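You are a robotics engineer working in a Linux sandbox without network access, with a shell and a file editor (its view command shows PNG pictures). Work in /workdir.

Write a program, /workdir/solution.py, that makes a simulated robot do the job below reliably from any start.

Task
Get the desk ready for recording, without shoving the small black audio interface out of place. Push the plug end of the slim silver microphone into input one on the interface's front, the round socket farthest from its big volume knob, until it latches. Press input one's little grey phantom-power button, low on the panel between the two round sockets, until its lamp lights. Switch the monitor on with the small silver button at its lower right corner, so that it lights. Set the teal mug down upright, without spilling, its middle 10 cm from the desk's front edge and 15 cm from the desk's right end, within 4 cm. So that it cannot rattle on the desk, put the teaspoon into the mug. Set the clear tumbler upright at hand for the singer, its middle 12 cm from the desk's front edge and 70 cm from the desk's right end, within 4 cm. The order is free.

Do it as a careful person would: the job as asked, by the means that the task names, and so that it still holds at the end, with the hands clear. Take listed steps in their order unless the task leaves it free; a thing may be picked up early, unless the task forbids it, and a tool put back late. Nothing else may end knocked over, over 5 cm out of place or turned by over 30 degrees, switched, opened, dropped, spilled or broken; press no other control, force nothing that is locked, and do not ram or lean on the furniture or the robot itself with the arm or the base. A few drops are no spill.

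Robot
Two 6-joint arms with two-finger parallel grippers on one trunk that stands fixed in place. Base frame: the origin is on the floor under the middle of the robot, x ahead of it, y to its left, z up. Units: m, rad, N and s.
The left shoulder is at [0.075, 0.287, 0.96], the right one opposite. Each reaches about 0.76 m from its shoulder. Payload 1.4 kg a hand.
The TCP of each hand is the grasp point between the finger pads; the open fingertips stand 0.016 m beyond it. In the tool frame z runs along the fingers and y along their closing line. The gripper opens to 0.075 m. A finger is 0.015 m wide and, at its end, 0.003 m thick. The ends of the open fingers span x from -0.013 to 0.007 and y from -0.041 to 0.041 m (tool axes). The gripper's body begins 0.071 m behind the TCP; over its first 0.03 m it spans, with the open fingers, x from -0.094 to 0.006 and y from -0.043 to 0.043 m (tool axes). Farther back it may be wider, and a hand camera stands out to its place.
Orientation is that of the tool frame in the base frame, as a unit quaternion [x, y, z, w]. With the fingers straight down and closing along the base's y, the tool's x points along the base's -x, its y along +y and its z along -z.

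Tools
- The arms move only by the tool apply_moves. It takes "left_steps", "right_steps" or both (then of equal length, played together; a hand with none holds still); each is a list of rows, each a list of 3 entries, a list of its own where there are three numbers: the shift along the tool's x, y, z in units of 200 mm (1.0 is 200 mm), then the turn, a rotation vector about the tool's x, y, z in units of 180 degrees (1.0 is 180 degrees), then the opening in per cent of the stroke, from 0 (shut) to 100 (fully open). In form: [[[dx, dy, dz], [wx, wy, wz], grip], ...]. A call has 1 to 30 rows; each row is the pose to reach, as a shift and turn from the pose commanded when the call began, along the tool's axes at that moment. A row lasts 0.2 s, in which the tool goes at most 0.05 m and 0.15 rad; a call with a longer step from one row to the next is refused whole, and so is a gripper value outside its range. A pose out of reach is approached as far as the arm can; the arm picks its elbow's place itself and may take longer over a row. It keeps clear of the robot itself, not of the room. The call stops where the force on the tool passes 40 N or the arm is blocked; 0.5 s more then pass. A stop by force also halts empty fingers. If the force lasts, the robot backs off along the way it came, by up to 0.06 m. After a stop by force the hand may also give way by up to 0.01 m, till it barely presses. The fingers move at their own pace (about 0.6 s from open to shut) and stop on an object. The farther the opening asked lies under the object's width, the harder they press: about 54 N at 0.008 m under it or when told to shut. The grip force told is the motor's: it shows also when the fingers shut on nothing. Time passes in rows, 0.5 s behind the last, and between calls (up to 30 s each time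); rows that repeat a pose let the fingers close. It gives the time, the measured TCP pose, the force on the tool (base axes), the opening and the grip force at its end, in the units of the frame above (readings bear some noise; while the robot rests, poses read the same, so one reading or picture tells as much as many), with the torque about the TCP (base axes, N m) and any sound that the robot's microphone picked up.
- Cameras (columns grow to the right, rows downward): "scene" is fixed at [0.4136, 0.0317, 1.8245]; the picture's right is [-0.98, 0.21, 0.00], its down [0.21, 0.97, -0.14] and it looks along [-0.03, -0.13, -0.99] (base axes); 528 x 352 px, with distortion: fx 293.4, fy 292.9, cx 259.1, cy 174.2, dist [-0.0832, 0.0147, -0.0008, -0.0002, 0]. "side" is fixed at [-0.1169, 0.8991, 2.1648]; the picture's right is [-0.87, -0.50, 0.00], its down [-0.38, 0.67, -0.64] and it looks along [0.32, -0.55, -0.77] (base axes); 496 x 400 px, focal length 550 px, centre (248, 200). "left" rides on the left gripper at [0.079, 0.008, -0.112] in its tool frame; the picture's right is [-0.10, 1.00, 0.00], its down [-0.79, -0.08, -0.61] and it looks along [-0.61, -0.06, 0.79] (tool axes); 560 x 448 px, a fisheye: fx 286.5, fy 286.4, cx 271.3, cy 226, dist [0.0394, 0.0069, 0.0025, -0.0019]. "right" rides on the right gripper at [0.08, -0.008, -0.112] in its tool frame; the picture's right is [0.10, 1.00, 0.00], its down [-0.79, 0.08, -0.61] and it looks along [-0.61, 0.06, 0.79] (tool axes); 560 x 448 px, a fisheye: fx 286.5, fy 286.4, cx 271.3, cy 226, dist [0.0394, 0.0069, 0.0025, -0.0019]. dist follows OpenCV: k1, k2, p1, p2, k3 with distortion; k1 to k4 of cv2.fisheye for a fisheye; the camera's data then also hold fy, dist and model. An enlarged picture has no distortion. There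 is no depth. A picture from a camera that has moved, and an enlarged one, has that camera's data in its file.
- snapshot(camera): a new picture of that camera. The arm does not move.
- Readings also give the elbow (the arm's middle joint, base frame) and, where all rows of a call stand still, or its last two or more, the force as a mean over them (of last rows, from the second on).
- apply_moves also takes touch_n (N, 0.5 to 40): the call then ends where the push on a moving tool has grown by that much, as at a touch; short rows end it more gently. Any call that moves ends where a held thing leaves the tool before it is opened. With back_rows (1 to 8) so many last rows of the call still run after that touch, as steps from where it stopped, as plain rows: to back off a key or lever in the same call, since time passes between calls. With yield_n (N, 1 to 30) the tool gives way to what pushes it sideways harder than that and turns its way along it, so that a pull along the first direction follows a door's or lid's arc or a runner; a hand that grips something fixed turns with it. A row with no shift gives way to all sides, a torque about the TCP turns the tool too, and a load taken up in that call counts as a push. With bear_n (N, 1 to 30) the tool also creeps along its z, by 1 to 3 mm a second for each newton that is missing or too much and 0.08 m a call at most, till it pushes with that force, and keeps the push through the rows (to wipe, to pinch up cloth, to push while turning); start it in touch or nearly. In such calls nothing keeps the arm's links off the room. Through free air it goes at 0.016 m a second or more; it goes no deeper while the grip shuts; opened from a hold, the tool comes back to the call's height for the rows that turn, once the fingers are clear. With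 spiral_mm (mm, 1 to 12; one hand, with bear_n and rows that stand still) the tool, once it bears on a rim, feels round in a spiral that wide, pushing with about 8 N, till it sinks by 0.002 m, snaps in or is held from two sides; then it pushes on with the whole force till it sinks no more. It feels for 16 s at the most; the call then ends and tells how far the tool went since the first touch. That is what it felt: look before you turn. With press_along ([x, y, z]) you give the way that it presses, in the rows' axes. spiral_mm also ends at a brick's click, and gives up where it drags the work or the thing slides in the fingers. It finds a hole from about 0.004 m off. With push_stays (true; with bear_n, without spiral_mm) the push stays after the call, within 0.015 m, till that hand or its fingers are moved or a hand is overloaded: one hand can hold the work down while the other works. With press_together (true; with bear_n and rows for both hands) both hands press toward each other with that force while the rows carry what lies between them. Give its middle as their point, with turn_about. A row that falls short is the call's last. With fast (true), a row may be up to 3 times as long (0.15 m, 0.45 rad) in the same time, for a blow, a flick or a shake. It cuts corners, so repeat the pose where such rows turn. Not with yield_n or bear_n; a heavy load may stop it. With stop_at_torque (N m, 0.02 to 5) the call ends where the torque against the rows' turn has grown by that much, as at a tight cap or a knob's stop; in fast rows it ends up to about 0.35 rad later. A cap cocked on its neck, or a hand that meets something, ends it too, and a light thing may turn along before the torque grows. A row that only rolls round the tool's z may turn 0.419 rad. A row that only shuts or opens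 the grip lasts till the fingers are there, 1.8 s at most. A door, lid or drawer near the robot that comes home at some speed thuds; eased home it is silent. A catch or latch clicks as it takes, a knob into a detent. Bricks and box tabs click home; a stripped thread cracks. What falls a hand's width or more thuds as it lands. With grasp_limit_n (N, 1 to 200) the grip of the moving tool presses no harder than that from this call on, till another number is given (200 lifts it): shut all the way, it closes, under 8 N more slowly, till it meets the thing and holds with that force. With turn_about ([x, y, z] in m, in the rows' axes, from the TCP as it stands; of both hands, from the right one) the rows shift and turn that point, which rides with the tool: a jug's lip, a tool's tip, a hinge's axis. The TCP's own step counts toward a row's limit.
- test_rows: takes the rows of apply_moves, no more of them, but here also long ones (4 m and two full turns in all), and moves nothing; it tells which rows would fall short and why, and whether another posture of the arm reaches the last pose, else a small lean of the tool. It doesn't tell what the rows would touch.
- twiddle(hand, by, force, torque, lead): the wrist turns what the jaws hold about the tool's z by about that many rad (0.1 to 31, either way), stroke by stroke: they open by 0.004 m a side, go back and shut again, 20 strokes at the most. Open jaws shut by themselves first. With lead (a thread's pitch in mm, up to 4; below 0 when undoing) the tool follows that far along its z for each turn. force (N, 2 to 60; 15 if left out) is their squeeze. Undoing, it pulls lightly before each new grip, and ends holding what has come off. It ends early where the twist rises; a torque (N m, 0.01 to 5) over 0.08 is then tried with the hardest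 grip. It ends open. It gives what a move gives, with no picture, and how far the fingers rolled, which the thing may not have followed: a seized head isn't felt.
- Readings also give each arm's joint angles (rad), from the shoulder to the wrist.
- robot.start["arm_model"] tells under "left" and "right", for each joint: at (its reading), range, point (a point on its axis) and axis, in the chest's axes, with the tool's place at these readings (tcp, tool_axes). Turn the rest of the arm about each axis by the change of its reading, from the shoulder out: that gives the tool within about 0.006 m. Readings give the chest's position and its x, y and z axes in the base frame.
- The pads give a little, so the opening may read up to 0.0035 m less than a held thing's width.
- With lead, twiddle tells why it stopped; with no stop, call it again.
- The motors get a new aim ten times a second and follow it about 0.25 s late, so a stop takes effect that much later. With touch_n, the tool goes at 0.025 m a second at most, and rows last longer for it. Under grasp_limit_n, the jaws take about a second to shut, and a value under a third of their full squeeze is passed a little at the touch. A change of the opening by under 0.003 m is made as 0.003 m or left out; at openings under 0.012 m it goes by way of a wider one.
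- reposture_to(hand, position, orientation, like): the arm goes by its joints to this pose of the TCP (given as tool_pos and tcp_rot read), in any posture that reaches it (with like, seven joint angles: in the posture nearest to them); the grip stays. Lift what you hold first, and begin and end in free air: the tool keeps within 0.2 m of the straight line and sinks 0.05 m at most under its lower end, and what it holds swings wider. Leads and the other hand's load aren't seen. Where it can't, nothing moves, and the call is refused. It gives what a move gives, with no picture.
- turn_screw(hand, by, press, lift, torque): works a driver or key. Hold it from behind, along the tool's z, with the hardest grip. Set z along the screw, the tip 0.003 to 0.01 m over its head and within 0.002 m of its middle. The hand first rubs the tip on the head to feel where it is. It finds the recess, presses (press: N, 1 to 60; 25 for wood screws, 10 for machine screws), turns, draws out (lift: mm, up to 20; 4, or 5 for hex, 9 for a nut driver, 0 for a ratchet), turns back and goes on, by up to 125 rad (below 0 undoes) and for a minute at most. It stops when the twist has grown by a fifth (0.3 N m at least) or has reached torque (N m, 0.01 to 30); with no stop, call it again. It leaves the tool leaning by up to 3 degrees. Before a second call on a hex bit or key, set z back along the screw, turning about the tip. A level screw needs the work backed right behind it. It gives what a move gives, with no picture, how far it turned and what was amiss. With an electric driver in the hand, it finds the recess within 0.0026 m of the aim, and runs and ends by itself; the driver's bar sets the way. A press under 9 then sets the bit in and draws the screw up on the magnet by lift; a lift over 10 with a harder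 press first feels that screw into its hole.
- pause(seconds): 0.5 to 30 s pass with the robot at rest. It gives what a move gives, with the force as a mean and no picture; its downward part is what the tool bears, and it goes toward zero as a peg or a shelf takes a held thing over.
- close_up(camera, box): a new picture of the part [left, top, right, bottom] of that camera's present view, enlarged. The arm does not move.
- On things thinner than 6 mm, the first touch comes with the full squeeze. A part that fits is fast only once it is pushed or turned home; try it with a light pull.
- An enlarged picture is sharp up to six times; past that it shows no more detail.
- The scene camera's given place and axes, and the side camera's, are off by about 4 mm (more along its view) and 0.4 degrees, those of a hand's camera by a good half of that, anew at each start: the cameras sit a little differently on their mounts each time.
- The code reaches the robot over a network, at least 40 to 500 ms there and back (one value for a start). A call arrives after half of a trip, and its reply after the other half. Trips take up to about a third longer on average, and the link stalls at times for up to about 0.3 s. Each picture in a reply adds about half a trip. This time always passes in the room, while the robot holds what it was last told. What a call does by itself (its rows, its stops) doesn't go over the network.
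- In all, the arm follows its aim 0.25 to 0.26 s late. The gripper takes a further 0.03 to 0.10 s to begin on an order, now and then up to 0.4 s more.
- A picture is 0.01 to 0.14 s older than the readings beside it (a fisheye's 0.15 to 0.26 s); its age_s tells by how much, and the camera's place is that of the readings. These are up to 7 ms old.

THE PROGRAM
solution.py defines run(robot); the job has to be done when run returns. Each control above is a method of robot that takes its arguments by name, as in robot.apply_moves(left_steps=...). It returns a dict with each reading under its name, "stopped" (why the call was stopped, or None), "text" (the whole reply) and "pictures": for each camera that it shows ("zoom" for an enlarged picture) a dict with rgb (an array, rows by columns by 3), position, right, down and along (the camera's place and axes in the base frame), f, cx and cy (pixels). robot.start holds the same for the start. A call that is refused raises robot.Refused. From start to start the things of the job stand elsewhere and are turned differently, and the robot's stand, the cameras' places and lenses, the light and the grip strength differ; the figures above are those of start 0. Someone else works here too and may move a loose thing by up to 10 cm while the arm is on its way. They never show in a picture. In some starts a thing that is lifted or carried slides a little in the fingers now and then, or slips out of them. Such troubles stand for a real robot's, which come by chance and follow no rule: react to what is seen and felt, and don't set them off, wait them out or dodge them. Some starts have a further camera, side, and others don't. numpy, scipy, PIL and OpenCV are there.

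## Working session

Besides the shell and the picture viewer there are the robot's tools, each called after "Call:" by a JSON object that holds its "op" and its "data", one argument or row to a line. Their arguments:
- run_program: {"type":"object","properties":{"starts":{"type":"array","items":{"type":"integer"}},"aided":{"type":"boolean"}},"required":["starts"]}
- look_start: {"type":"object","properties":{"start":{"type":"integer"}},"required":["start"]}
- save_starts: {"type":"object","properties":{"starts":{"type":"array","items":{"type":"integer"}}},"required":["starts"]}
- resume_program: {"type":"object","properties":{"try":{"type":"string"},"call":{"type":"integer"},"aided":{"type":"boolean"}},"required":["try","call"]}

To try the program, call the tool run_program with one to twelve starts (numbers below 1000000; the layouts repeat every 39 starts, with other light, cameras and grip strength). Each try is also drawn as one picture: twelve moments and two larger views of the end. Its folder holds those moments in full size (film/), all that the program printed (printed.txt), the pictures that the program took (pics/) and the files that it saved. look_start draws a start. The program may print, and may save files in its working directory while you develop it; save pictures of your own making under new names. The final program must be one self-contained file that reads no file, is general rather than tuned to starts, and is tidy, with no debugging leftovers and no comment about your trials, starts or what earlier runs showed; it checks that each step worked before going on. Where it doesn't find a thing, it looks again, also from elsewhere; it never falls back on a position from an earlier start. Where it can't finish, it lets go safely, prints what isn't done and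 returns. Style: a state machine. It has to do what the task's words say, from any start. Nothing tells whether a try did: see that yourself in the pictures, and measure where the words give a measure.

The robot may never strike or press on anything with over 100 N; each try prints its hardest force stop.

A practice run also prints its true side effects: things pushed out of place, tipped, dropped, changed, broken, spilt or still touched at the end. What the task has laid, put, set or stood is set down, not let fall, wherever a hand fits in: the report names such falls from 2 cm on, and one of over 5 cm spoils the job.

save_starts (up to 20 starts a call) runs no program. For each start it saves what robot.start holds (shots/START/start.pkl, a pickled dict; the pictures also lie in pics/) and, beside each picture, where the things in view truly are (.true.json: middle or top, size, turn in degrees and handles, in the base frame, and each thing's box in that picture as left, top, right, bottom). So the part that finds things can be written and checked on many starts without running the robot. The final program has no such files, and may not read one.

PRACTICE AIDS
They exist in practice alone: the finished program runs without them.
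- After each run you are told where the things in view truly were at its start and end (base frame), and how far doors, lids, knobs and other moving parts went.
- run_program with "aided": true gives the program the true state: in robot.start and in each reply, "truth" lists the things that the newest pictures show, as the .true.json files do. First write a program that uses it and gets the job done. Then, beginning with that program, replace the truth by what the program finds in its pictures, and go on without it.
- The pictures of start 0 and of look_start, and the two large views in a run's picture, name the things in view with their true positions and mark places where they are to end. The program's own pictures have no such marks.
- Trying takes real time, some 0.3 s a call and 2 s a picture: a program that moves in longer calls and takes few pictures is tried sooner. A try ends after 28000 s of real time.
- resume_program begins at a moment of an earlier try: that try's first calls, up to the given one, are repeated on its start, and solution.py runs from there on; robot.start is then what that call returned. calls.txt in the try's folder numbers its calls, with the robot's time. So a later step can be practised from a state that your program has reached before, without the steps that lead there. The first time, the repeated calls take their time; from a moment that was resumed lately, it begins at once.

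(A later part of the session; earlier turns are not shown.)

```bash
cd /workdir && cat src/10_geometry.py src/20_arm.py
```

```text
import cv2
import numpy as np
from scipy.optimize import least_squares
from scipy.spatial.transform import Rotation

# ---------------------------------------------------------------- geometry

EX, EY, EZ = np.eye(3)


def unit(v):
    v = np.asarray(v, float)
    return v / np.maximum(np.linalg.norm(v, axis=-1, keepdims=True), 1e-12)


def turn(vector):
    """Rotation matrix of a rotation vector."""
    return cv2.Rodrigues(np.asarray(vector, float))[0]


def turn_of(matrix):
    """Rotation vector of a rotation matrix."""
    return Rotation.from_matrix(matrix).as_rotvec()


def squared_up(matrix):
    u, _, vt = np.linalg.svd(matrix)
    return u @ vt


def heading(angle):
    return np.array([np.cos(angle), np.sin(angle), 0.0])


def bearing(v):
    return float(np.arctan2(v[1], v[0]))


def wrap(angle):
    return (angle + np.pi) % (2 * np.pi) - np.pi


def flat_distance(a, b):
    return float(np.hypot(a[0] - b[0], a[1] - b[1]))


def tool_turn(yaw, pitch, roll=0.0):
    """Fingers down, leant forward by pitch, swung by yaw and rolled about their length."""
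    return turn(EZ * yaw) @ turn(-EY * pitch) @ np.diag([-1.0, 1.0, -1.0]) @ turn(EZ * roll)


class Pose:
    """A rigid transform: place p and axes R (as columns)."""

    def __init__(self, p, R):
        self.p, self.R = np.array(p, float), np.array(R, float)

    def __call__(self, points):
        return np.asarray(points, float) @ self.R.T + self.p

    def __matmul__(self, other):
        return Pose(self(other.p), self.R @ other.R)

    def inverse(self):
        return Pose(-self.p @ self.R, self.R.T)

    def shifted(self, shift):
        return Pose(self.p + shift, self.R)

    def nudged(self, change):
        """Shifted by change[:3] and turned about its own origin by change[3:], in outer axes."""
        return Pose(self.p + change[:3], turn(change[3:]) @ self.R)

    def toward(self, other, share):
        swing = turn_of(other.R @ self.R.T)
        return self.nudged(np.r_[other.p - self.p, swing] * share)

    def gap(self, other):
        """Distance and angle to another pose."""
        return np.linalg.norm(other.p - self.p), np.linalg.norm(turn_of(other.R @ self.R.T))


class Picture:
    """A picture with its camera; place, if given, replaces the camera's stated place."""

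    def __init__(self, data, place=None):
        axes = squared_up(np.array([data["right"], data["down"], data["along"]], float).T)
        self.pose = Pose(data["position"] if place is None else place, axes)
        self.rgb = np.ascontiguousarray(data["rgb"])
        self.size = np.array(self.rgb.shape[1::-1])
        self.focal = np.array([data["f"], data.get("fy", data["f"])], float)
        self.centre = np.array([data["cx"], data["cy"]], float) - 0.5
        self.model, self.dist = data.get("model"), data.get("dist")

    def _distort(self, q):
        if self.model == "fisheye":
            r = np.hypot(q[..., 0], q[..., 1]) + 1e-12
            t = np.arctan2(r, q[..., 2])
            bend = np.polyval(np.r_[self.dist[::-1], 1.0], np.minimum(t * t, 2.0))
            return q[..., :2] * (t * bend / r)[..., None]
        xy = q[..., :2] / np.maximum(q[..., 2:], 1e-3)
        if self.model is None:
            return xy
        k1, k2, p1, p2, k3 = self.dist
        x, y = xy[..., 0], xy[..., 1]
        r2 = np.minimum(x * x + y * y, 2.0)
        gain = 1 + r2 * (k1 + r2 * (k2 + r2 * k3))
        return np.stack([x * gain + 2 * p1 * x * y + p2 * (r2 + 2 * x * x),
                         y * gain + 2 * p2 * x * y + p1 * (r2 + 2 * y * y)], -1)

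    def pixel(self, points):
        q = (np.asarray(points, float) - self.pose.p) @ self.pose.R
        return self._distort(q) * self.focal + self.centre

    def ray(self, pixels):
        want = (np.asarray(pixels, float) - self.centre) / self.focal
        guess = want.copy()
        for _ in range(12):
            r = np.linalg.norm(guess, axis=-1, keepdims=True)
            if self.model == "fisheye":
                q = np.concatenate([guess * np.sinc(r / np.pi), np.cos(r)], -1)
            else:
                q = np.concatenate([guess, np.ones_like(r)], -1)
            guess = guess + want - self._distort(q)
        return unit(q) @ self.pose.R.T

    def on_plane(self, pixels, point, normal=EZ):
        rays = self.ray(pixels)
        return self.pose.p + rays * (np.dot(point - self.pose.p, normal) / (rays @ normal))[..., None]

    def holds(self, pixels, margin=1.0):
        return np.all((pixels >= margin) & (pixels <= self.size - 1 - margin), axis=-1)

    def sample(self, pixels, image=None):
        """The picture's values, or another layer's, at a 2-D array of pixels."""
        pixels = np.asarray(pixels, np.float32)
        return cv2.remap(self.rgb if image is None else image, pixels[..., 0], pixels[..., 1],
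                         cv2.INTER_LINEAR, borderMode=cv2.BORDER_REPLICATE)


# ---------------------------------------------------------------- arms

JOINTS = [0, 1, 3, 4, 5, 6]
STIFFNESS = np.array([80.0, 80.0, 80.0, 10.0, 10.0, 10.0])       # N m / rad
FRICTION_LAG = np.array([3.0, 13.0, 8.0, 6.0, 6.0, 4.0]) * 1e-3  # rad a sliding joint trails by
STROKE = 0.075
ROW_TIME = 0.2


class Setback(Exception):
    """A step did not work out; the state machine decides what comes next."""


class Chain:
    """Forward and inverse kinematics of one arm."""

    def __init__(self, model, chest):
        self.rest = np.array(model["at"])[JOINTS]
        self.low, self.high = np.array(model["range"])[JOINTS].T
        self.points = chest(np.array(model["point"])[JOINTS])
        self.axes = unit(np.array(model["axis"])[JOINTS]) @ chest.R.T
        self.tool = chest @ Pose(model["tcp"], squared_up(np.array(model["tool_axes"]).T))
        self.base = self.points[0]

    def links(self, q):
        """The tool's pose, and a point on and the direction of each joint's axis."""
        R, t, points, axes = np.eye(3), np.zeros(3), [], []
        for point, axis, angle in zip(self.points, self.axes, q - self.rest):
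            points.append(R @ point + t)
            axes.append(R @ axis)
            R = R @ turn(axis * angle)
            t = points[-1] - R @ point
        return Pose(t, R) @ self.tool, np.array(points), np.array(axes)

    def forward(self, q):
        return self.links(q)[0]

    def give(self, q, force, at):
        """How far the joints' aims must lead for the tool to push with force at a point."""
        _, points, axes = self.links(q)
        return np.cross(axes, at - points) @ force / STIFFNESS

    def solve(self, pose, seed=None, margin=0.0):
        """Joint angles for a pose, or None where the arm cannot take it."""
        if seed is None:
            swing = (bearing(pose.p - self.base) - bearing(self.tool.p - self.base)) * self.axes[0, 2]
            seed = np.array([self.rest[0] + swing, 0.6, 1.5, 0.5, 1.57, 0.0])
        q = np.array(seed, float)
        for _ in range(40):
            tool, points, axes = self.links(q)
            miss = np.r_[pose.p - tool.p, 0.2 * turn_of(pose.R @ tool.R.T)]
            if miss @ miss < 1e-10:
                return q
            jac = np.vstack([np.cross(axes, tool.p - points).T, 0.2 * axes.T])
            step = jac.T @ np.linalg.solve(jac @ jac.T + 1e-5 * np.eye(6), miss)
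            q = np.clip(q + step * min(1.0, 0.4 / np.abs(step).max()), self.low + margin, self.high - margin)
        return q if miss @ miss < 1e-6 else None


class Arm:
    """One arm. It keeps track of the commanded pose, which the soft joints trail."""

    def __init__(self, rig, side):
        self.rig, self.side = rig, side
        self.sign = 1.0 if side == "left" else -1.0
        start = rig.reply
        chest = Pose(start["chest position"], squared_up(np.array(start["chest axes"]).T))
        self.chain = Chain(start["arm_model"][side], chest)
        self.aim = self.pose
        self.opening = self.width
        self.sliding = np.zeros(6)          # the way each joint last slid
        self.mount = self.pose.inverse() @ Picture(start["pictures"][side]).pose

    def reading(self, name):
        return self.rig.reply[f"{self.side}_{name}"]

    @property
    def pose(self):
        return Pose(self.reading("tool_pos"), Rotation.from_quat(self.reading("tcp_rot")).as_matrix())

    @property
    def width(self):
        return float(self.reading("gripper_width"))

    @property
    def force(self):
        return np.array(self.rig.reply.get(f"{self.side}_mean force", self.reading("wrist_force")), float)

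    @property
    def joints(self):
        read = np.array(self.reading("joint angles"))[JOINTS]
        solved = self.chain.solve(self.pose, read)
        return read if solved is None or np.abs(solved - read).max() > 0.02 else solved

    def solve(self, pose, seed=None):
        q = self.chain.solve(pose, self.joints if seed is None else seed)
        if q is None:
            q = self.chain.solve(pose)
        if q is None:
            raise Setback(f"the {self.side} arm cannot reach {np.round(pose.p, 2)}")
        return q

    def play(self, poses, **options):
        """Command one pose a row. Tells why the arm stopped early, or None."""
        before = self.joints
        stopped = None
        for first in range(0, len(poses), 30):
            chunk = poses[first:first + 30]
            back = self.aim.inverse()
            grip = float(np.clip(100 * self.opening / STROKE, 0, 100))
            rows = [[(step.p / 0.2).tolist(), (turn_of(step.R) / np.pi).tolist(), grip]
                    for step in (back @ pose for pose in chunk)]
            stopped = self.rig.call("apply_moves", **{f"{self.side}_steps": rows}, **options)["stopped"]
            self.aim = self.pose if stopped else chunk[-1]
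            if stopped:
                break
        moved = self.joints - before
        self.sliding = np.where(np.abs(moved) > 0.003, np.sign(moved), self.sliding) * (not stopped)
        return stopped

    def run(self, path, speed, spin=0.55, rest=0, **options):
        """Follow a dense list of poses from the commanded one on, easing in and out."""
        path = [self.aim] + list(path)
        times = [max(d / speed, a / spin) for d, a in (u.gap(v) for u, v in zip(path, path[1:]))]
        clock = np.r_[0.0, np.cumsum(np.maximum(times, 1e-6))]
        ramp = 2 if clock[-1] > 3 * ROW_TIME else 0
        pace = np.convolve(np.ones(int(np.ceil(clock[-1] / ROW_TIME))), np.ones(ramp + 1))
        poses = []
        for place in np.interp(np.cumsum(pace) / pace.sum() * clock[-1], clock, np.arange(len(path))):
            i = min(int(place), len(path) - 2)
            poses.append(path[i].toward(path[i + 1], place - i))
        return self.play(poses + poses[-1:] * rest, **options)

    def glide(self, *poses, speed=0.15, **options):
        """Straight lines through free air."""
        stopped = self.run(poses, speed, **options)
        if stopped:
            raise Setback(f"the {self.side} arm was stopped on its way")

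    def joint_path(self, start, end):
        count = int(np.abs(end - start).max() / 0.08) + 1
        return [self.chain.forward(start + (end - start) * (i + 1) / count) for i in range(count)]

    def lead(self):
        """How far the joints' aims lie ahead of the joints."""
        q = self.joints
        aim = self.chain.solve(self.aim, q)
        return np.zeros(6) if aim is None else aim - q

    def step_to(self, pose, speed=0.05, **options):
        """A short, exact move: the present lead is kept, and friction is allowed for."""
        q = self.joints
        target = self.solve(pose, q)
        way = np.where(np.abs(target - q) > 0.002, np.sign(target - q), self.sliding)
        aim = target + self.lead() + (way - self.sliding) * FRICTION_LAG
        self.glide(self.chain.forward(np.clip(aim, self.chain.low, self.chain.high)), speed=speed, **options)
        self.sliding = way

    def grip(self, opening, **options):
        self.opening = opening
        self.play([self.aim] * 2, **options)


class Rig:
    """The robot: its last readings, both arms and the cameras."""

    def __init__(self, robot):
        self.robot, self.reply = robot, robot.start
        self.left, self.right = Arm(self, "left"), Arm(self, "right")
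        self.arms = {"left": self.left, "right": self.right}

    def call(self, name, **arguments):
        reply = getattr(self.robot, name)(**arguments)
        if "left_tool_pos" in reply:
            self.reply = reply
        return reply

    def lens(self, camera):
        """A camera as it stands now, for working out where things will show."""
        lens = Picture(self.robot.start["pictures"][camera])
        if camera in self.arms:
            lens.pose = self.arms[camera].pose @ self.arms[camera].mount
        return lens

    def _picture(self, camera, data):
        return Picture(data, self.lens(camera).pose.p if camera in self.arms else None)

    def snapshot(self, camera):
        return self._picture(camera, self.call("snapshot", camera=camera)["pictures"][camera])

    def close_up(self, camera, points, radius=0.0):
        """An enlarged picture that takes in these points and so much room around them."""
        lens = self.lens(camera)
        around = np.vstack([lens.pose.R.T[:2], -lens.pose.R.T[:2]]) * radius
        pixels = lens.pixel(np.reshape(points, (-1, 1, 3)) + around).reshape(-1, 2)
        low, high = np.maximum(pixels.min(0), 0), np.minimum(pixels.max(0), lens.size)
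        if np.any(high - low < 8):
            raise Setback(f"the {camera} camera does not cover {np.round(np.mean(np.atleast_2d(points), 0), 2)}")
        box = [int(v) for v in np.r_[np.floor(low), np.ceil(high)]]
        return self._picture(camera, self.call("close_up", camera=camera, box=box)["pictures"]["zoom"])
```

```bash
cd /workdir && cat src/30_faces.py src/32_fingers.py src/34_outlines.py
```

```text
# ---------------------------------------------------------------- flat faces with controls
# A face's axes: x to the right, y up, z out of it. Its marks are given in millimetres.

GRAIN = 5.0                                       # pixels a millimetre in a mark's stamp


def lattice(half_width, half_height, grain):
    """Millimetre coordinates of a patch's pixels, top row first."""
    x, y = (np.arange(-round(h * grain), round(h * grain) + 1) / grain for h in (half_width, half_height))
    return np.meshgrid(x, -y)


def flattened(picture, plane, half_width, half_height, grain, layer=None):
    """What the picture shows on a plane's x-y axes, and where it shows anything."""
    x, y = lattice(half_width, half_height, grain)
    pixels = picture.pixel(plane(np.stack([x, y, 0 * x], -1) / 1000))
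    return picture.sample(pixels, layer), picture.holds(pixels)


def best_match(image, stamp):
    """Score of a stamp's best place in an image, and that place (right, up) from the middle."""
    scores = cv2.matchTemplate(image, stamp, cv2.TM_CCOEFF_NORMED)
    _, score, _, (col, row) = cv2.minMaxLoc(scores)
    if not (0 < row < scores.shape[0] - 1 and 0 < col < scores.shape[1] - 1):
        return 0.0, np.zeros(2)
    across, down = scores[row, col - 1:col + 2], scores[row - 1:row + 2, col]
    fine = [0.5 * (s[0] - s[2]) / min(s[0] - 2 * s[1] + s[2], -1e-6) for s in (across, down)]
    return score, (np.array([col, row]) + fine - (np.array(scores.shape[::-1]) - 1) / 2) * [1, -1]


def lettering(text, width, height):
    ink = cv2.putText(np.zeros((90, 500), np.uint8), text, (10, 60), cv2.FONT_HERSHEY_SIMPLEX, 1.5, 255, 7)
    left, top, w, h = cv2.boundingRect(ink)
    x, y = lattice(width / 2 + 1, height / 2 + 1, GRAIN)
    cols, rows = left + (w - 1) * (0.5 + x / width), top + (h - 1) * (0.5 - y / height)
    soft = cv2.GaussianBlur(ink.astype(np.float32) / 255, (0, 0), 3.0)
    return cv2.remap(soft, cols.astype(np.float32), rows.astype(np.float32), cv2.INTER_LINEAR)


def drawn(half_width, half_height, shade, grain=GRAIN):
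    """A stamp from a function of x and y."""
    shape = lattice(half_width, half_height, grain)[0].shape
    x, y = ((np.arange(3 * n) - (3 * n - 1) / 2) / (3 * grain) for n in shape[::-1])
    fine = cv2.GaussianBlur(shade(*np.meshgrid(x, -y)).astype(np.float32), (0, 0), 3.0)
    return cv2.resize(fine, shape[::-1], interpolation=cv2.INTER_AREA)


def block(x, y, width, height):
    return (np.abs(x) < width / 2) & (np.abs(y) < height / 2)


class Face:
    """Finds a flat face by its marks. Subclasses give name, marks, enough (of them), middle, sketch and ink."""

    SKETCH_GRAIN = 1.5

    def roughly(self, picture, guess, reach, scales):
        """Slide, spin and scale the face's sketch over the picture; the likeliest poses, best first."""
        grain, middle = self.SKETCH_GRAIN, np.array(self.middle) / 1000
        half = np.array(self.sketch.shape[::-1]) / 2 / grain + reach
        flat, seen = flattened(picture, guess.shifted(guess.R @ middle), *half, grain)
        ink = cv2.GaussianBlur(self.ink(flat).astype(np.float32) * seen, (0, 0), 1.2)
        centre, trials = (np.array(ink.shape[::-1]) - 1) / 2, []
        for spin in range(-9, 10, 3):
            for scale in scales:
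                warp = cv2.getRotationMatrix2D(tuple(centre), -spin, 1 / scale)
                score, place = best_match(cv2.warpAffine(ink, warp, ink.shape[::-1]), self.sketch)
                trials.append((score, np.radians(spin), scale, *place))
        for _, spin, scale, right, up in sorted(trials, reverse=True)[:6]:
            R = guess.R @ turn(EZ * spin)
            apparent = guess(middle) + R @ [right, up, 0] * scale / grain / 1000
            yield Pose(picture.pose.p + (apparent - picture.pose.p) / scale - R @ middle, R)

    def sightings(self, picture, pose, reach):
        """The marks that the picture shows near where they should be, with their pixels."""
        grey = np.sqrt(picture.rgb.min(2).astype(np.float32))
        found = {}
        for name, (place, stamp) in self.marks.items():
            plane = Pose(pose(np.array(place) / 1000), pose.R)
            half = (np.array(stamp.shape[::-1]) - 1) / 2 / GRAIN + reach
            patch, seen = flattened(picture, plane, *half, GRAIN, grey)
            score, offset = best_match(patch, stamp)
            if score > 0.62 and seen.mean() > 0.9 and patch.std() > 0.4:
                found[name] = picture.pixel(plane(np.r_[offset / GRAIN / 1000, 0]))
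        return found

    def exactly(self, picture, pose, axes, play):
        """Refine a pose that is good to a few millimetres; None if the marks do not bear it out."""
        for reach in (4.0, 2.0, 1.2):
            found = self.sightings(picture, pose, reach)
            if len(found) < self.enough:
                return None
            places = np.array([self.marks[name][0] for name in found]) / 1000
            pixels = np.array(list(found.values()))
            per_mm = picture.focal[0] / np.linalg.norm(pose.p - picture.pose.p) / 1000

            def misses(change):
                moved = pose.nudged(change)
                off = (picture.pixel(moved(places)) - pixels) / max(0.1 * per_mm, 0.3)
                return np.r_[off.ravel(), turn_of(moved.R @ axes.T) / play]

            change = least_squares(misses, np.zeros(6), x_scale=[1e-3] * 3 + [0.02] * 3, loss="soft_l1").x
            good = np.linalg.norm(misses(change)[:-3].reshape(-1, 2), axis=1) < 4
            pose = pose.nudged(change)
        return pose if good.sum() >= self.enough and np.ptp(places[good, 0]) > 0.03 else None

    def find(self, picture, guess, reach=25, spread=0.15, play=0.05):
        """The face's pose; the guess may be off by reach (mm), spread (of its distance) and play (rad)."""
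        scales = np.exp(np.linspace(-spread, spread, 2 * int(np.ceil(spread / 0.07)) + 1))
        for rough in self.roughly(picture, guess, reach, scales):
            pose = self.exactly(picture, rough, guess.R, play)
            if pose is not None:
                return pose
        raise Setback(f"{self.name} is not in sight")


class Panel(Face):
    """The interface's front. The origin is the middle of socket one."""

    name = "the interface's panel"
    middle, enough = (40, 0, 0), 4
    button = np.array([0.0210, -0.0093, 0.0024])
    rim = np.array([0.0, 0.0, 0.0011])

    def __init__(self):
        self.marks = {"maker": ((83.78, -13.73, 0), lettering("Ampelvo", 18.0, 4.0)),
                      "mix": ((82.83, -4.28, 0), lettering("MIX", 6.6, 2.6))}
        for number, a in ((1, 0.0), (2, 43.0)):
            self.marks.update({
                f"mic {number}": ((a - 7.44, -16.32, 0), lettering("MIC", 7.1, 2.7)),
                f"line {number}": ((a + 4.86, -16.35, 0), lettering(f"LINE {number}", 11.2, 2.7)),
                f"volts {number}": ((a + 19.72, -16.39, 0), lettering("48V", 6.7, 2.7)),
                f"gain {number}": ((a + 19.83, 17.03, 0), lettering("GAIN", 8.0, 2.6)),
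                f"button {number}": ((a + 21.04, -9.33, 2.4), drawn(5.5, 4, lambda x, y: block(x, y, 8, 5))),
                f"tab {number}": ((a + 0.08, 16.28, 5.7), drawn(6, 5, lambda x, y: block(x, y, 8.6, 7))),
                f"socket {number}": ((a, 3.0, 1.1), drawn(10, 7, lambda x, y: np.hypot(x, y + 3) > 8.8))})
        self.sketch = drawn(60, 21, self.print_at, self.SKETCH_GRAIN)

    def print_at(self, x, y):
        flat = [(place, np.array(stamp.shape[::-1]) / GRAIN - 2.5) for place, stamp in self.marks.values()
                if place[2] == 0 or place[2] == 1000 * self.button[2]]
        return sum(block(x + self.middle[0] - place[0], y - place[1], *size) for place, size in flat)

    @staticmethod
    def ink(flat):
        return cv2.morphologyEx(flat.min(2), cv2.MORPH_TOPHAT, np.ones((11, 11), np.uint8))


class Bezel(Face):
    """The right end of the monitor's pale lower rim. The origin is the foot of its button."""

    name = "the monitor's button"
    middle, enough = (5, 0, 0), 3
    button = np.array([0.0, 0.0, 0.0028])
    lamp = np.array([-0.0233, -0.0008, 0.0])

    def __init__(self):
        self.marks = {"button": ((0, 0, 1.7), drawn(7.5, 5, lambda x, y: ~block(x, y, 10.4, 6.8))),
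                      "lamp": ((-23.3, -0.8, 0), drawn(3.5, 3.5, lambda x, y: np.hypot(x, y) > 1.5)),
                      "upper corner": ((41.76, 5.9, 0), drawn(2, 2, lambda x, y: (x < 0) & (y < 0))),
                      "lower corner": ((41.76, -6.1, 0), drawn(2, 2, lambda x, y: (x < 0) & (y > 0)))}
        self.sketch = drawn(44, 12, self.shade_at, self.SKETCH_GRAIN)

    def shade_at(self, x, y):
        x = x + self.middle[0]
        return ((x < 42) & (np.abs(y) < 6)) - 0.8 * block(x, y, 11, 7) - 0.8 * (np.hypot(x + 23, y + 1) < 1.5)

    @staticmethod
    def ink(flat):
        return flat.min(2)


PANEL, BEZEL = Panel(), Bezel()


# ---------------------------------------------------------------- fingers

TIP = np.array([0.0, 0.0, 0.016])                 # middle of the shut fingers' ends, in tool axes
FINGER = np.array([[x, y, z] for z, xs, ys in ((16, (-5, 4.5), (0.4, 3.3)), (-9, (-28, 5.2), (0.4, 7.6)))
                   for x in xs for y in ys]) / 1000          # the end of one finger, from its inner face


def facing(picture, point, across):
    """A plane through a point that faces the camera."""
    z = unit(picture.pose.p - point)
    x = unit(across - z * (z @ across))
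    return Pose(point, np.c_[x, np.cross(z, x), z])


def camera_offset(picture, tool, width):
    """How far the hand's camera sits from its stated place (tool axes), by where the fingertips show."""
    grain, places, rays = 4.0, [], []
    rgb = picture.rgb.astype(np.float32)
    layers = [np.sqrt(rgb.sum(2)), (rgb[..., 0] - rgb[..., 2]) / (rgb.sum(2) + 30)]
    for side in (-1, 1):
        corners = tool((FINGER + [0, width / 2, 0]) * [1, side, 1])
        plane = facing(picture, tool([0.005, side * (width / 2 + 0.0014), 0.013]), tool.R[:, 1])
        shadow = plane.inverse()(picture.on_plane(picture.pixel(corners), plane.p, plane.R[:, 2]))
        hull = cv2.convexHull((shadow[:, :2] * 1000).astype(np.float32), clockwise=False)[:, 0]
        edges = list(zip(hull, np.roll(hull, -1, 0) - hull))
        stamp = drawn(7, 5, lambda x, y: ~np.all([d[0] * (y - a[1]) > d[1] * (x - a[0]) for a, d in edges], 0), grain)
        score, offset = max((best_match(flattened(picture, plane, 15, 13, grain, layer)[0], stamp)
                             for layer in layers), key=lambda match: match[0])
        if score < 0.88:
            return None
        places.append(plane.p)
        rays.append(picture.ray(picture.pixel(plane(np.r_[offset / grain / 1000, 0]))))
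    across = [np.eye(3) - np.outer(ray, ray) for ray in rays]
    camera = np.linalg.solve(sum(across), sum(m @ p for m, p in zip(across, places)))
    offset = (camera - picture.pose.p) @ tool.R
    return offset if np.linalg.norm(offset) < 0.012 else None


# ---------------------------------------------------------------- things known by their outlines
# An edge is (points, way across it, what changes that way), in the thing's own axes.

ANY = np.zeros(3)
BRIGHTER, WARMER, LESS_TEAL = np.eye(3)


def tints(rgb):
    """Brightness, orange as against grey, and red as against blue-green."""
    rgb = rgb.astype(np.float32)
    red, green, blue = np.moveaxis(rgb, -1, 0)
    total = red + green + blue + 45
    return np.stack([np.log(total), 4 * (red - blue) / total, 2 * (2 * red - green - blue) / total], -1)


def trace(picture, guess, edges_of, play, reaches):
    """Pull a thing's edges onto those in the picture.

    play holds how far the guess may be off along and about the thing's own axes; reaches (m) how far
    edges are sought in each round. Gives the pose and the share of the edges that lie on the picture's.
    """
    layers = cv2.GaussianBlur(tints(picture.rgb), (0, 0), 0.7)
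    pose, share, play = guess, 0.0, np.asarray(play, float)
    for reach in reaches:
        edges = edges_of(pose.inverse()(picture.pose.p))
        points = np.vstack([line for line, _, _ in edges])
        along = np.vstack([unit(np.gradient(line, axis=0)) for line, _, _ in edges])
        across = np.vstack([np.broadcast_to(way, line.shape) for line, way, _ in edges])
        sense = np.vstack([np.broadcast_to(change, line.shape) for line, _, change in edges])
        pixels = picture.pixel(pose(points))
        tangent = unit(picture.pixel(pose(points + 1e-4 * along)) - pixels)
        normal = tangent[:, ::-1] * [1, -1]
        normal *= np.sign(np.sum(normal * (picture.pixel(pose(points + 1e-4 * across)) - pixels), 1))[:, None]
        per_m = picture.focal[0] / np.median(np.linalg.norm(pose(points) - picture.pose.p, axis=1))
        span = max(int(reach * per_m), 3)
        steps = np.arange(-span - 1, span + 2)
        line = pixels[:, None] + normal[:, None] * steps[:, None]
        profile = sum(picture.sample(line + side * tangent[:, None], layers) for side in (-3, -1.5, 0, 1.5, 3)) / 5
        slope = profile[:, 2:] - profile[:, :-2]
        strength = np.where(sense.any(1)[:, None], np.einsum("nsc,nc->ns", slope, sense), np.linalg.norm(slope, axis=2))
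        best = np.argmax(strength * (1 - 0.4 * (steps[1:-1] / span) ** 2), 1).clip(1, 2 * span - 1)
        before, peak, after = (strength[np.arange(len(best)), best + k] for k in (-1, 0, 1))
        offset = best - span + np.clip(0.5 * (before - after) / np.minimum(before - 2 * peak + after, -1e-6), -1, 1)
        seen = picture.holds(pixels, 2)
        use = seen & (peak > 0.04)
        if use.sum() < 12:
            return guess, 0.0
        found, blur = pixels + normal * offset[:, None], max(0.5, span / 6)

        def placed(change):
            return guess @ Pose(change[:3], turn(change[3:]))

        def misses(scaled):
            off = np.sum((picture.pixel(placed(scaled * play)(points[use])) - found[use]) * normal[use], 1)
            return np.r_[np.sign(off) * np.sqrt(np.log1p((off / blur) ** 2)) / 2, scaled]

        now = guess.inverse() @ pose
        pose = placed(least_squares(misses, np.r_[now.p, turn_of(now.R)] / play, max_nfev=15).x * play)
        off = np.abs(np.sum((picture.pixel(pose(points)) - found) * normal, 1))
        share = np.sum(use & (off < max(1.0, 0.0005 * per_m))) / max(seen.sum(), 0.6 * len(seen))
    return pose, share


def arc(radius, first, last, count):
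    """Points of a circle about the z axis, and their outward directions."""
    angles = np.linspace(first, last, count)
    out = np.stack([np.cos(angles), np.sin(angles), 0 * angles], 1)
    return out * radius, out


def flanks(eye, heights, radii):
    """The two lines where a body of revolution about z turns away from the eye."""
    distance = np.hypot(eye[0], eye[1])
    slope = np.gradient(radii, heights)
    half = np.arccos(np.clip((radii + slope * (eye[2] - heights)) / distance, -1, 1))
    for side in (-1, 1):
        angles = bearing(eye) + side * half
        out = np.stack([np.cos(angles), np.sin(angles), 0 * angles], 1)
        yield out * radii[:, None] + np.outer(heights, EZ), out


# The microphone's z axis runs from the end of its plug back to its head; x points to its latch slot.
MIC_LENGTH, MIC_RADIUS = 0.160, 0.010


def mic_edges(eye):
    edges, facing_eye = [], bearing(eye)
    for first, last in ((0.014, 0.031), (0.046, 0.086), (0.090, 0.116), (0.120, 0.145)):
        heights = np.arange(first, last, 0.002)
        radii = np.interp(heights, [0.088, 0.118], [MIC_RADIUS, 0.0066])
        edges += [(line, out, ANY) for line, out in flanks(eye, heights, radii)]
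    ring = arc(MIC_RADIUS, facing_eye - 1.0, facing_eye + 1.0, 16)[0]
    edges += [(ring + 0.032 * EZ, -EZ, BRIGHTER), (ring + 0.044 * EZ, EZ, BRIGHTER)]
    for side in (-1, 1):
        edges.append((np.linspace([0.01, side * 0.003, 0.018], [0.01, side * 0.003, 0.024], 8), side * EY, BRIGHTER))
        edges.append((np.linspace([0.01, -0.002, 0.021 + side * 0.005], [0.01, 0.002, 0.021 + side * 0.005], 5),
                      side * EZ, BRIGHTER))
    return edges
```

```bash
cd /workdir && cat dev/logger.py dev/c1.py dev/e13.py dev/e14.py dev/e15.py
```

```text
import pickle
class _Logged:
    def __init__(s,robot): s._r=robot; s.start=robot.start; s.Refused=robot.Refused; s.log=[('start',{},robot.start)]; s.n=0
    def __getattr__(s,name):
        f=getattr(s._r,name)
        def g(**k):
            r=f(**k); s.n+=1; s.log.append((name,k,r)); return r
        return g
def truth(r): return {t['name']:t for t in r.get('truth',[])}
np.set_printoptions(precision=4, suppress=True, linewidth=200)
D=np.radians
def run(robot):
    lr=_Logged(robot)
    try: main(lr)
    finally: pickle.dump(lr.log,open('log.pkl','wb'))
def true_panel(T):
    g=T['audio interface']; a=heading(np.radians(g['yaw'])); R=turn(a*np.radians(g['tilt']-90))@np.c_[a,EZ,np.cross(a,EZ)]
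    return Pose(np.array(g['centre'])-R@[0.0895,0.0005,-0.0645],R)
def true_bezel(T):
    o=np.array(T['desk front']['top'])-[0.385,0.25,0.728]
    return Pose(o+[0.722,0.135,0.868],turn(-EZ*0.195)@np.c_[-EY,EZ,-EX])
def swing(arm,pose,**k):
    arm.glide(*arm.joint_path(arm.solve(arm.aim),arm.solve(pose)),speed=0.22,**k)
def resync(rig):
    for a in (rig.left,rig.right):
        rig.call('reposture_to',hand=a.side,position=a.pose.p.tolist(),orientation=Rotation.from_matrix(a.pose.R).as_quat().tolist()); a.aim=a.pose
def true_mic(T):
    return Pose(np.array(T['condenser microphone']['centre'])+[0.08,0,0],np.c_[EZ,EY,-EX])
def heard(rig): return rig.reply.get('heard','')
def calibrate(rig,arm):
    pic=rig.close_up(arm.side,arm.pose([[0.005,-0.04,0.013],[0.005,0.04,0.013]]),0.016)
    o=camera_offset(pic,arm.pose,arm.width); print(arm.side,'cam',None if o is None else o*1e3)
    if o is not None: arm.mount=arm.mount.shifted(o)
def lean(arm,q,force,at,speed=0.04,**k):
    aim=np.clip(q+arm.chain.give(arm.joints,force,at),arm.chain.low,arm.chain.high)
    return arm.run(arm.joint_path(arm.solve(arm.aim),aim),speed,spin=0.25,rest=2,**k)
def box(rig,robot):
    rig.snapshot('scene'); t=truth(robot.log[-1][2]).get('audio interface'); return t and (t['centre'],t['yaw'],t['tilt'])
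def hold(rig,P,N,robot):
    R=rig.right; R.opening=0
    spot=P([0.03,0.0215,-0.05])
    for pitch in range(30,60,5):
        Rm=tool_turn(D(62),D(pitch)); p=Pose(spot-Rm@TIP,Rm)
        if R.chain.solve(p.shifted([0.01,0.01,0.03]),margin=0.05) is not None: break
    swing(R,p.shifted([0,0,0.12])); R.glide(p.shifted([0,0,0.035]),speed=0.08); R.glide(p.shifted([0,0,0.02]),speed=0.03,rest=2)
    f0=R.force; a0=R.aim; z0=R.pose.p[2]; lead=R.lead()
    for i in range(1,12):
        R.run([a0.shifted([0,0,-0.004*i])],0.03,rest=1)
        if R.pose.p[2]-(z0-0.004*i)>0.004: break
    print('touch',((R.pose(TIP)-spot)*1e3).round(1),R.force-f0)
    for f in (2,3,4,6,9,14,N):
        st=lean(R,R.joints+lead,-f*EZ,R.pose(TIP)); print(f,st,((R.pose(TIP)-spot)*1e3).round(1),R.force-f0)
    print(box(rig,robot)); return lead
def approach(arm,pose,back,lead=None,rows=3,**k):
    q=arm.solve(pose); way=q-arm.solve(pose.shifted(back),q); way=np.sign(way)*np.maximum(np.abs(way),0.012+2*FRICTION_LAG)
    aim=q+(arm.lead() if lead is None else lead); F=arm.chain.forward
    arm.run([F(aim-way)],0.06,rest=1); arm.play([F(aim-way*(1-(i+1)/rows)) for i in range(rows)]+[F(aim)],**k)
    return (arm.pose.p-pose.p)*1e3
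def which(robot):
    import glob,json
    p=np.array(robot.start['pictures']['scene']['position'])
    for s in range(39):
        q=np.array(json.load(open(glob.glob(f'/workdir/shots/{s}/pics/*scene.json')[0]))['position'])
        if np.abs(p-q).max()<2e-3: return s
def touch_top(R,spot,yaw,pitches):
    R.opening=0
    for pitch in pitches:
        Rm=tool_turn(D(yaw),D(pitch)); p=Pose(spot-Rm@TIP,Rm)
        if R.chain.solve(p.shifted([0.01,0.01,0.03]),margin=0.05) is not None: break
    swing(R,p.shifted([0,0,0.10])); R.glide(p.shifted([0,0,0.035]),speed=0.08); R.glide(p.shifted([0,0,0.02]),speed=0.03,rest=2)
    a0=R.aim; z0=R.pose.p[2]; lead=R.lead()
    for i in range(1,12):
        R.run([a0.shifted([0,0,-0.004*i])],0.03,rest=1)
        if R.pose.p[2]-(z0-0.004*i)>0.004: break
    return lead
def settle(rig,P,robot):
    R=rig.right; lead=touch_top(R,P([0.13,0.0215,-0.02]),35,range(25,60,5)); way=-P.R[:,0]; z0=R.pose(TIP)[2]
    for d,f in [(2,0),(6,0),(6,2),(6,3),(6,4),(6,4),(6,5),(6,5)]:
        lean(R,R.joints+lead,-d*EZ+f*way,R.pose(TIP))
        if R.pose(TIP)[2]<z0-0.008: break
    lean(R,R.joints+lead,0*EZ,R.pose(TIP)); R.glide(R.aim.shifted([0,0,0.05]),speed=0.05); print('settled',box(rig,robot))
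    return true_panel(truth(robot.log[-1][2]))
def resumed(robot,*parts):
    Lg=[]
    for run,call in zip(parts[::2],parts[1::2]): Lg+=pickle.load(open(f'/workdir/runs/{run}/log.pkl','rb'))[1 if Lg else 0:call+1]
    call=len(Lg); now=robot.start; robot.start=Lg[0][2]; rig=Rig(robot); T={}
    for n,k,r in Lg[1:call+1]:
        if 'left_tool_pos' in r: rig.reply=r
        T.update(truth(r))
        for s,a in rig.arms.items():
            if n=='reposture_to' and k['hand']==s: a.aim=Pose(k['position'],Rotation.from_quat(k['orientation']).as_matrix())
            if n=='apply_moves' and s+'_steps' in k:
                row=k[s+'_steps'][-1]; a.opening=row[2]/100*STROKE
                a.aim=a.pose if r['stopped'] else a.aim@Pose(np.array(row[0])*0.2,turn(np.array(row[1])*np.pi))
            if r.get('tag')=='cal' and k['camera']==s:
                o=camera_offset(rig._picture(s,r['pictures']['zoom']),a.pose,a.width)
                if o is not None: a.mount=a.mount.shifted(o)
    if 'left_tool_pos' in now: rig.reply=now
    return rig,T
seat=lambda P,gap: P@Pose([0,0,gap],np.c_[EY,-EX,EZ])
H0=Pose([-0.0446,0.0005,0.0407],squared_up(np.array([[-0.5672,-0.0972,0.8178],[-0.182,0.9832,-0.0094],[-0.8032,-0.1542,-0.5754]])))
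def measure(rig,P,H,play=0.03,first=False):
    L,R,robot=rig.left,rig.right,rig.robot
    pic=rig.close_up('left',np.r_[P([[0.095,0,0],[-0.02,0.02,0]]),(L.pose@H)([[0,0,0.11]])],0.012); robot.log[-1][2]['tag']='ins'
    P=PANEL.find(pic,P,reach=20,spread=0.07,play=play)
    M,sh=trace(pic,L.pose@H,mic_edges,[0.004,0.003,0.004,0.02,0.04,0.2],[0.005,0.003,0.0015,0.001,0.001]) if first else trace(pic,L.pose@H,mic_edges,[0.002,0.001,0.002,0.01,0.02,0.1],[0.002,0.001,0.001]); d=seat(P,0).inverse()@M
    t=truth(robot.log[-1][2]).get('audio interface',{})
    print(len(robot.log)-1,(d.p*1e3).round(1),np.degrees(turn_of(d.R)).round(0),round(sh,2),(L.force@P.R).round(0),R.force.round(0),t.get('centre'),t.get('yaw'),heard(rig))
    return P,L.pose.inverse()@M,d
def told(rig): print(rig.reply['time'],[l for l in rig.reply['text'].split('\n') if not any(w in l for w in ('time:','_tool_pos','_tcp_rot','_moment','_gripper','_joint','_elbow','chest','allow a turn','right_'))])
def inhand(rig,H):
    L=rig.left; pic=rig.close_up('left',(L.pose@H)([[0,0,0.0],[0,0,0.12]]),0.03); rig.robot.log[-1][2]['tag']='mic'
    fits=[trace(pic,L.pose@H@Pose([0,0,z],np.eye(3)),mic_edges,[0.002,0.003,0.004,0.02,0.04,0.2],[0.004,0.002,0.001,0.001]) for z in (-0.006,-0.003,0,0.003,0.006)]
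    M,sh=max(fits,key=lambda f:f[1]); print('inhand',[(round(f[1],2),((L.pose@H).inverse()(f[0].p)*1e3).round(1).tolist()) for f in fits]); return L.pose.inverse()@M
def main(robot):
    rig=Rig(robot); T=truth(robot.start); L,R=rig.left,rig.right
    def tag(t): robot.log[-1][2]['tag']=t
    def now(n): return truth(robot.log[-1][2]).get(n,{}).get('now')
    resync(rig)
    for a in (L,): swing(a,Pose([0.0,a.sign*0.62,1.0],tool_turn(a.sign*D(120),0))); calibrate(rig,a); tag('cal')
    P=settle(rig,true_panel(T),robot)
    rlead=touch_top(R,P([0.02,0.0215,-0.045]),62,range(30,60,5))
    for f in (3,8,12,16): st=lean(R,R.joints+rlead,-f*EZ,R.pose(TIP))
    print('held',st,R.pose.gap(R.aim),R.force,box(rig,robot))
    M=true_mic(T); L.opening=0.045
    def grasp(M):
        Rm=tool_turn(bearing(-M.R[:,2]),D(35)); return Pose(M([0,0,0.058])+[0,0,0.008],Rm)
    swing(L,grasp(M).shifted([0,0,0.13])); L.glide(grasp(M).shifted([0,0,0.05]),rest=1)
    for dz in (0.022,0.0):
        pic=rig.close_up('left',M([[0,0,0.0],[0,0,0.14]]),0.025); tag('mic'); M,sh=trace(pic,M,mic_edges,[0.008,0.008,0.008,0.05,0.05,0.2],[0.012,0.006,0.003,0.0015,0.001])
        L.step_to(grasp(M).shifted([0,0,dz]),rest=1)
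    H=L.pose.inverse()@M
    L.grip(0)
    L.glide(L.aim.shifted([0,0,0.04]),speed=0.06,rest=1)
    pic=rig.close_up('left',(L.pose@H)([[0,0,0.0],[0,0,0.12]]),0.03); tag('mic'); M,sh=trace(pic,L.pose@H,mic_edges,[0.004,0.003,0.004,0.02,0.04,0.2],[0.005,0.003,0.0015,0.001,0.001]); H=L.pose.inverse()@M
    seat=lambda P,gap: P@Pose([0,0,gap],np.c_[EY,-EX,EZ])
    L.glide((seat(P,0.06)@H.inverse()).shifted([0,0,0.03]),(seat(P,0.04)@H.inverse()).shifted([0,0,0.008]),speed=0.1,rest=1)
    def measure(P,H,play=0.03):
        pic=rig.close_up('left',np.r_[P([[0.095,0,0],[-0.02,0.02,0]]),(L.pose@H)([[0,0,0.11]])],0.012); tag('ins')
        P=PANEL.find(pic,P,reach=20,spread=0.07,play=play); M,sh=trace(pic,L.pose@H,mic_edges,[0.002,0.001,0.002,0.01,0.02,0.1],[0.002,0.001,0.001]); d=seat(P,0).inverse()@M
        t=truth(robot.log[-1][2])
        print(len(robot.log)-1,(d.p*1e3).round(1),np.degrees(turn_of(d.R)).round(0),round(sh,2),(L.force@P.R).round(0),R.force.round(0),t.get('audio interface',{}).get('centre'),heard(rig))
        return P,L.pose.inverse()@M,d
    P,H,d=measure(P,H,0.1); L.step_to(seat(P,0.02)@H.inverse(),rest=1)
    for gap in (0.012,0.004,0.004,0.004,0.004):
        P,H,d=measure(P,H)
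        if np.hypot(*d.p[:2])<0.0008 and d.p[2]<0.006: break
        approach(L,seat(P,gap)@H.inverse(),P.R[:,2]*0.010,rows=7)
    lead=L.lead()
    L.run([L.aim.shifted(-P.R[:,2]*0.006)],0.01,rest=2); P,H,d=measure(P,H)
    for f in (4,6,8,10,12,14,16):
        M=L.pose@H; want=Pose(M.p,seat(P,0).R)@H.inverse()
        st=lean(L,L.solve(want)+lead,-f*P.R[:,2],M.p); print(f,st,round(L.pose.gap(L.aim)[0],3),end=' '); h=heard(rig); P,H,d=measure(P,H)
        if h or st: break
    lean(L,L.joints+lead,0*EZ,L.pose.p); P,H,d=measure(P,H)
    lean(L,L.joints+lead,5*P.R[:,2],(L.pose@H).p); P,H,d=measure(P,H)
    lean(L,L.joints+lead,0*EZ,L.pose.p); L.grip(0.04); L.glide(L.aim.shifted([-0.01,0,0.035]),speed=0.05,rest=1); rig.close_up('left',P([0.03,0,0.02]),0.07); tag('end')
    L.glide(L.aim.shifted([-0.02,0,0.09]))
    L.opening=0.055; tip=np.array([0,-0.055/2-0.0015,0.016])
    Rm=tool_turn(bearing(-P.R[:,2])+D(5),D(65),D(90)); print('tip side',(Rm@tip)[2])
    at=lambda P,gap: Pose(P(PANEL.button+[0.001,0,gap])-Rm@tip,Rm)
    swing(L,at(P,0.04).shifted([0,-0.01,0.11])); L.glide(at(P,0.04).shifted([0,-0.005,0.04]),rest=1)
    for gap in (0.025,0.012):
        pic=rig.close_up('left',P([0.04,0,0]),0.06); tag('48'); P=PANEL.find(pic,P)
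        L.step_to(at(P,gap).shifted([0,0,gap/3]),rest=1)
    for i in range(2):
        print(approach(L,at(P,0.003),P.R[:,2]*0.010,rows=7))
        lead=L.lead(); q=L.solve(at(P,-0.001))+lead
        lean(L,q,-3*P.R[:,2],L.pose(tip)); print('press',heard(rig),(P.inverse()(L.pose(tip))-PANEL.button)*1e3)
        rig.call('pause',seconds=3); print(heard(rig)); rig.close_up('left',P([0.06,0,0]),0.09); tag('48p'); print(now('input one phantom power button'))
        lean(L,L.joints+lead,0*EZ,L.pose.p)
        L.glide(at(P,0.02),at(P,0.03).shifted([0,0,0.02]),speed=0.05,rest=1); print('back',heard(rig)); rig.close_up('left',P([0.06,0,0]),0.09); tag('48p')
        if i==0: approach(L,at(P,0.008),P.R[:,2]*0.010)
    L.glide(at(P,0.04).shifted([0,0,0.15]))
    lean(R,R.joints+rlead,0*EZ,R.pose.p); R.glide(R.aim.shifted([0,0,0.06]),R.aim.shifted([-0.1,-0.15,0.15]))
    B=true_bezel(T); L.opening=0; Rm=tool_turn(D(-14),D(80),D(-90)); at=lambda B,gap: Pose(B(BEZEL.button+[0,0,gap])-Rm@TIP,Rm)
    swing(L,at(B,0.1).shifted([0,0,0.03])); L.glide(at(B,0.05),rest=1)
    for gap in (0.02,0.006):
        pic=rig.close_up('left',B([0.01,0,0]),0.05); tag('mon'); B=BEZEL.find(pic,B); print(approach(L,at(B,gap),B.R[:,2]*0.01))
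    lead=L.lead(); q=L.solve(at(B,-0.001))+lead
    for f in (1,3,5):
        lean(L,q,-f*B.R[:,2],L.pose(TIP)); h=heard(rig); print('press',h,(B.inverse()(L.pose(TIP))-BEZEL.button)*1e3,L.force); rig.snapshot('left'); print(now('monitor power button'))
        if h: break
    lean(L,L.joints+lead,0*EZ,L.pose.p)
    L.glide(at(B,0.05),speed=0.05,rest=1); rig.close_up('left',B([0.01,0,0]),0.05); tag('mon'); rig.snapshot('left'); tag('mon')
    swing(L,Pose(P([0.04,0.07,0.07]),tool_turn(0,D(40)))); rig.close_up('left',P([0.08,0,0]),0.1); tag('48p')
def main(robot):
    rig,T=resumed(robot,'017_start0',59); L,R=rig.left,rig.right
    H=inhand(rig,H0); P,H,d=measure(rig,true_panel(T),H,0.05); H1=H
    lead=L.lead()
    for u,l in ((-0.8,-0.2),(-1.6,-0.2),(-0.8,-1),(-2.4,-0.2),(-0.8,0.6),(0.5,-0.2)):
        print('aim',u,l,approach(L,seat(P,-0.003)@Pose([u/1e3,l/1e3,0],np.eye(3))@H.inverse(),P.R[:,2]*0.010,lead=lead,rows=7)); P,H,d=measure(rig,P,H1)
        lean(L,L.joints+lead,-3*P.R[:,2],(L.pose@H).p); P,H,d=measure(rig,P,H1)
        if d.p[2]<-0.004: break
        lean(L,L.joints+lead,0*EZ,L.pose.p)
    else: return
    for f in (4,5,6,7,8,9,10,11,12):
        M=L.pose@H; want=Pose(M.p,seat(P,0).R)@H.inverse()
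        st=lean(L,L.solve(want)+lead,-f*P.R[:,2],M.p); print(f,st,end=' '); h=heard(rig); P,H,d=measure(rig,P,H1)
        if h or st: break
PRESSES=((0,),(0.043,))
def main(robot):
    rig,T=resumed(robot,'017_start0',59,'019_start0',11,'020_start0',19); L,R=rig.left,rig.right
    def tag(t): robot.log[-1][2]['tag']=t
    def now(): return [truth(robot.log[-1][2]).get(f'input {n} phantom power button',{}).get('now') for n in('one','two')]
    P=true_panel(T); pic=rig.close_up('left',P([0.04,0,0]),0.06); P=PANEL.find(pic,P)
    tip=np.array([0,-0.055/2-0.0015,0.016])
    Rm=tool_turn(bearing(-P.R[:,2])-D(5),D(65),D(90))
    for j,group in enumerate(PRESSES):
      for a in group:
        at=lambda P,gap: Pose(P(PANEL.button+[0.001+a,-0.001,gap])-Rm@tip,Rm)
        if j:
            L.opening=0.055; swing(L,at(P,0.04).shifted([0,-0.01,0.11])); L.glide(at(P,0.04).shifted([0,-0.005,0.04]),rest=1)
            for gap in (0.025,0.012):
                pic=rig.close_up('left',P([0.04,0,0]),0.06); P=PANEL.find(pic,P); L.step_to(at(P,gap).shifted([0,0,gap/3]),rest=1)
        print(approach(L,at(P,0.002),P.R[:,2]*0.010,rows=7),heard(rig))
        lead=L.lead(); q=L.solve(at(P,-0.001))+lead
        for f in (0,0.5,1,1.5,2,2.5,3,3.5):
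            lean(L,q,-f*P.R[:,2],L.pose(tip),speed=0.01); h=heard(rig); rig.snapshot('left'); print(f,h,((P.inverse()(L.pose(tip))-PANEL.button)*1e3).round(1),now())
            if f>=2.5: break
        rig.call('pause',seconds=6); print('pause',heard(rig))
        L.glide(L.aim.shifted(P.R[:,2]*0.03),speed=0.05,rest=1); print('back',heard(rig))
        L.glide(at(P,0.04).shifted([0,0,0.15])); L.opening=0.075
      swing(L,Pose(P([0.05,0.08,0.07]),tool_turn(0,D(30)))); L.glide(Pose(P([0.05,0.03,0.07]),tool_turn(0,D(30))),rest=1); rig.close_up('left',P([0.08,0,0]),0.1); tag('48p'); rig.close_up('left',P([0.04,0,0]),0.045); tag('48p')
      L.glide(L.aim.shifted([0,0,0.1]))
```

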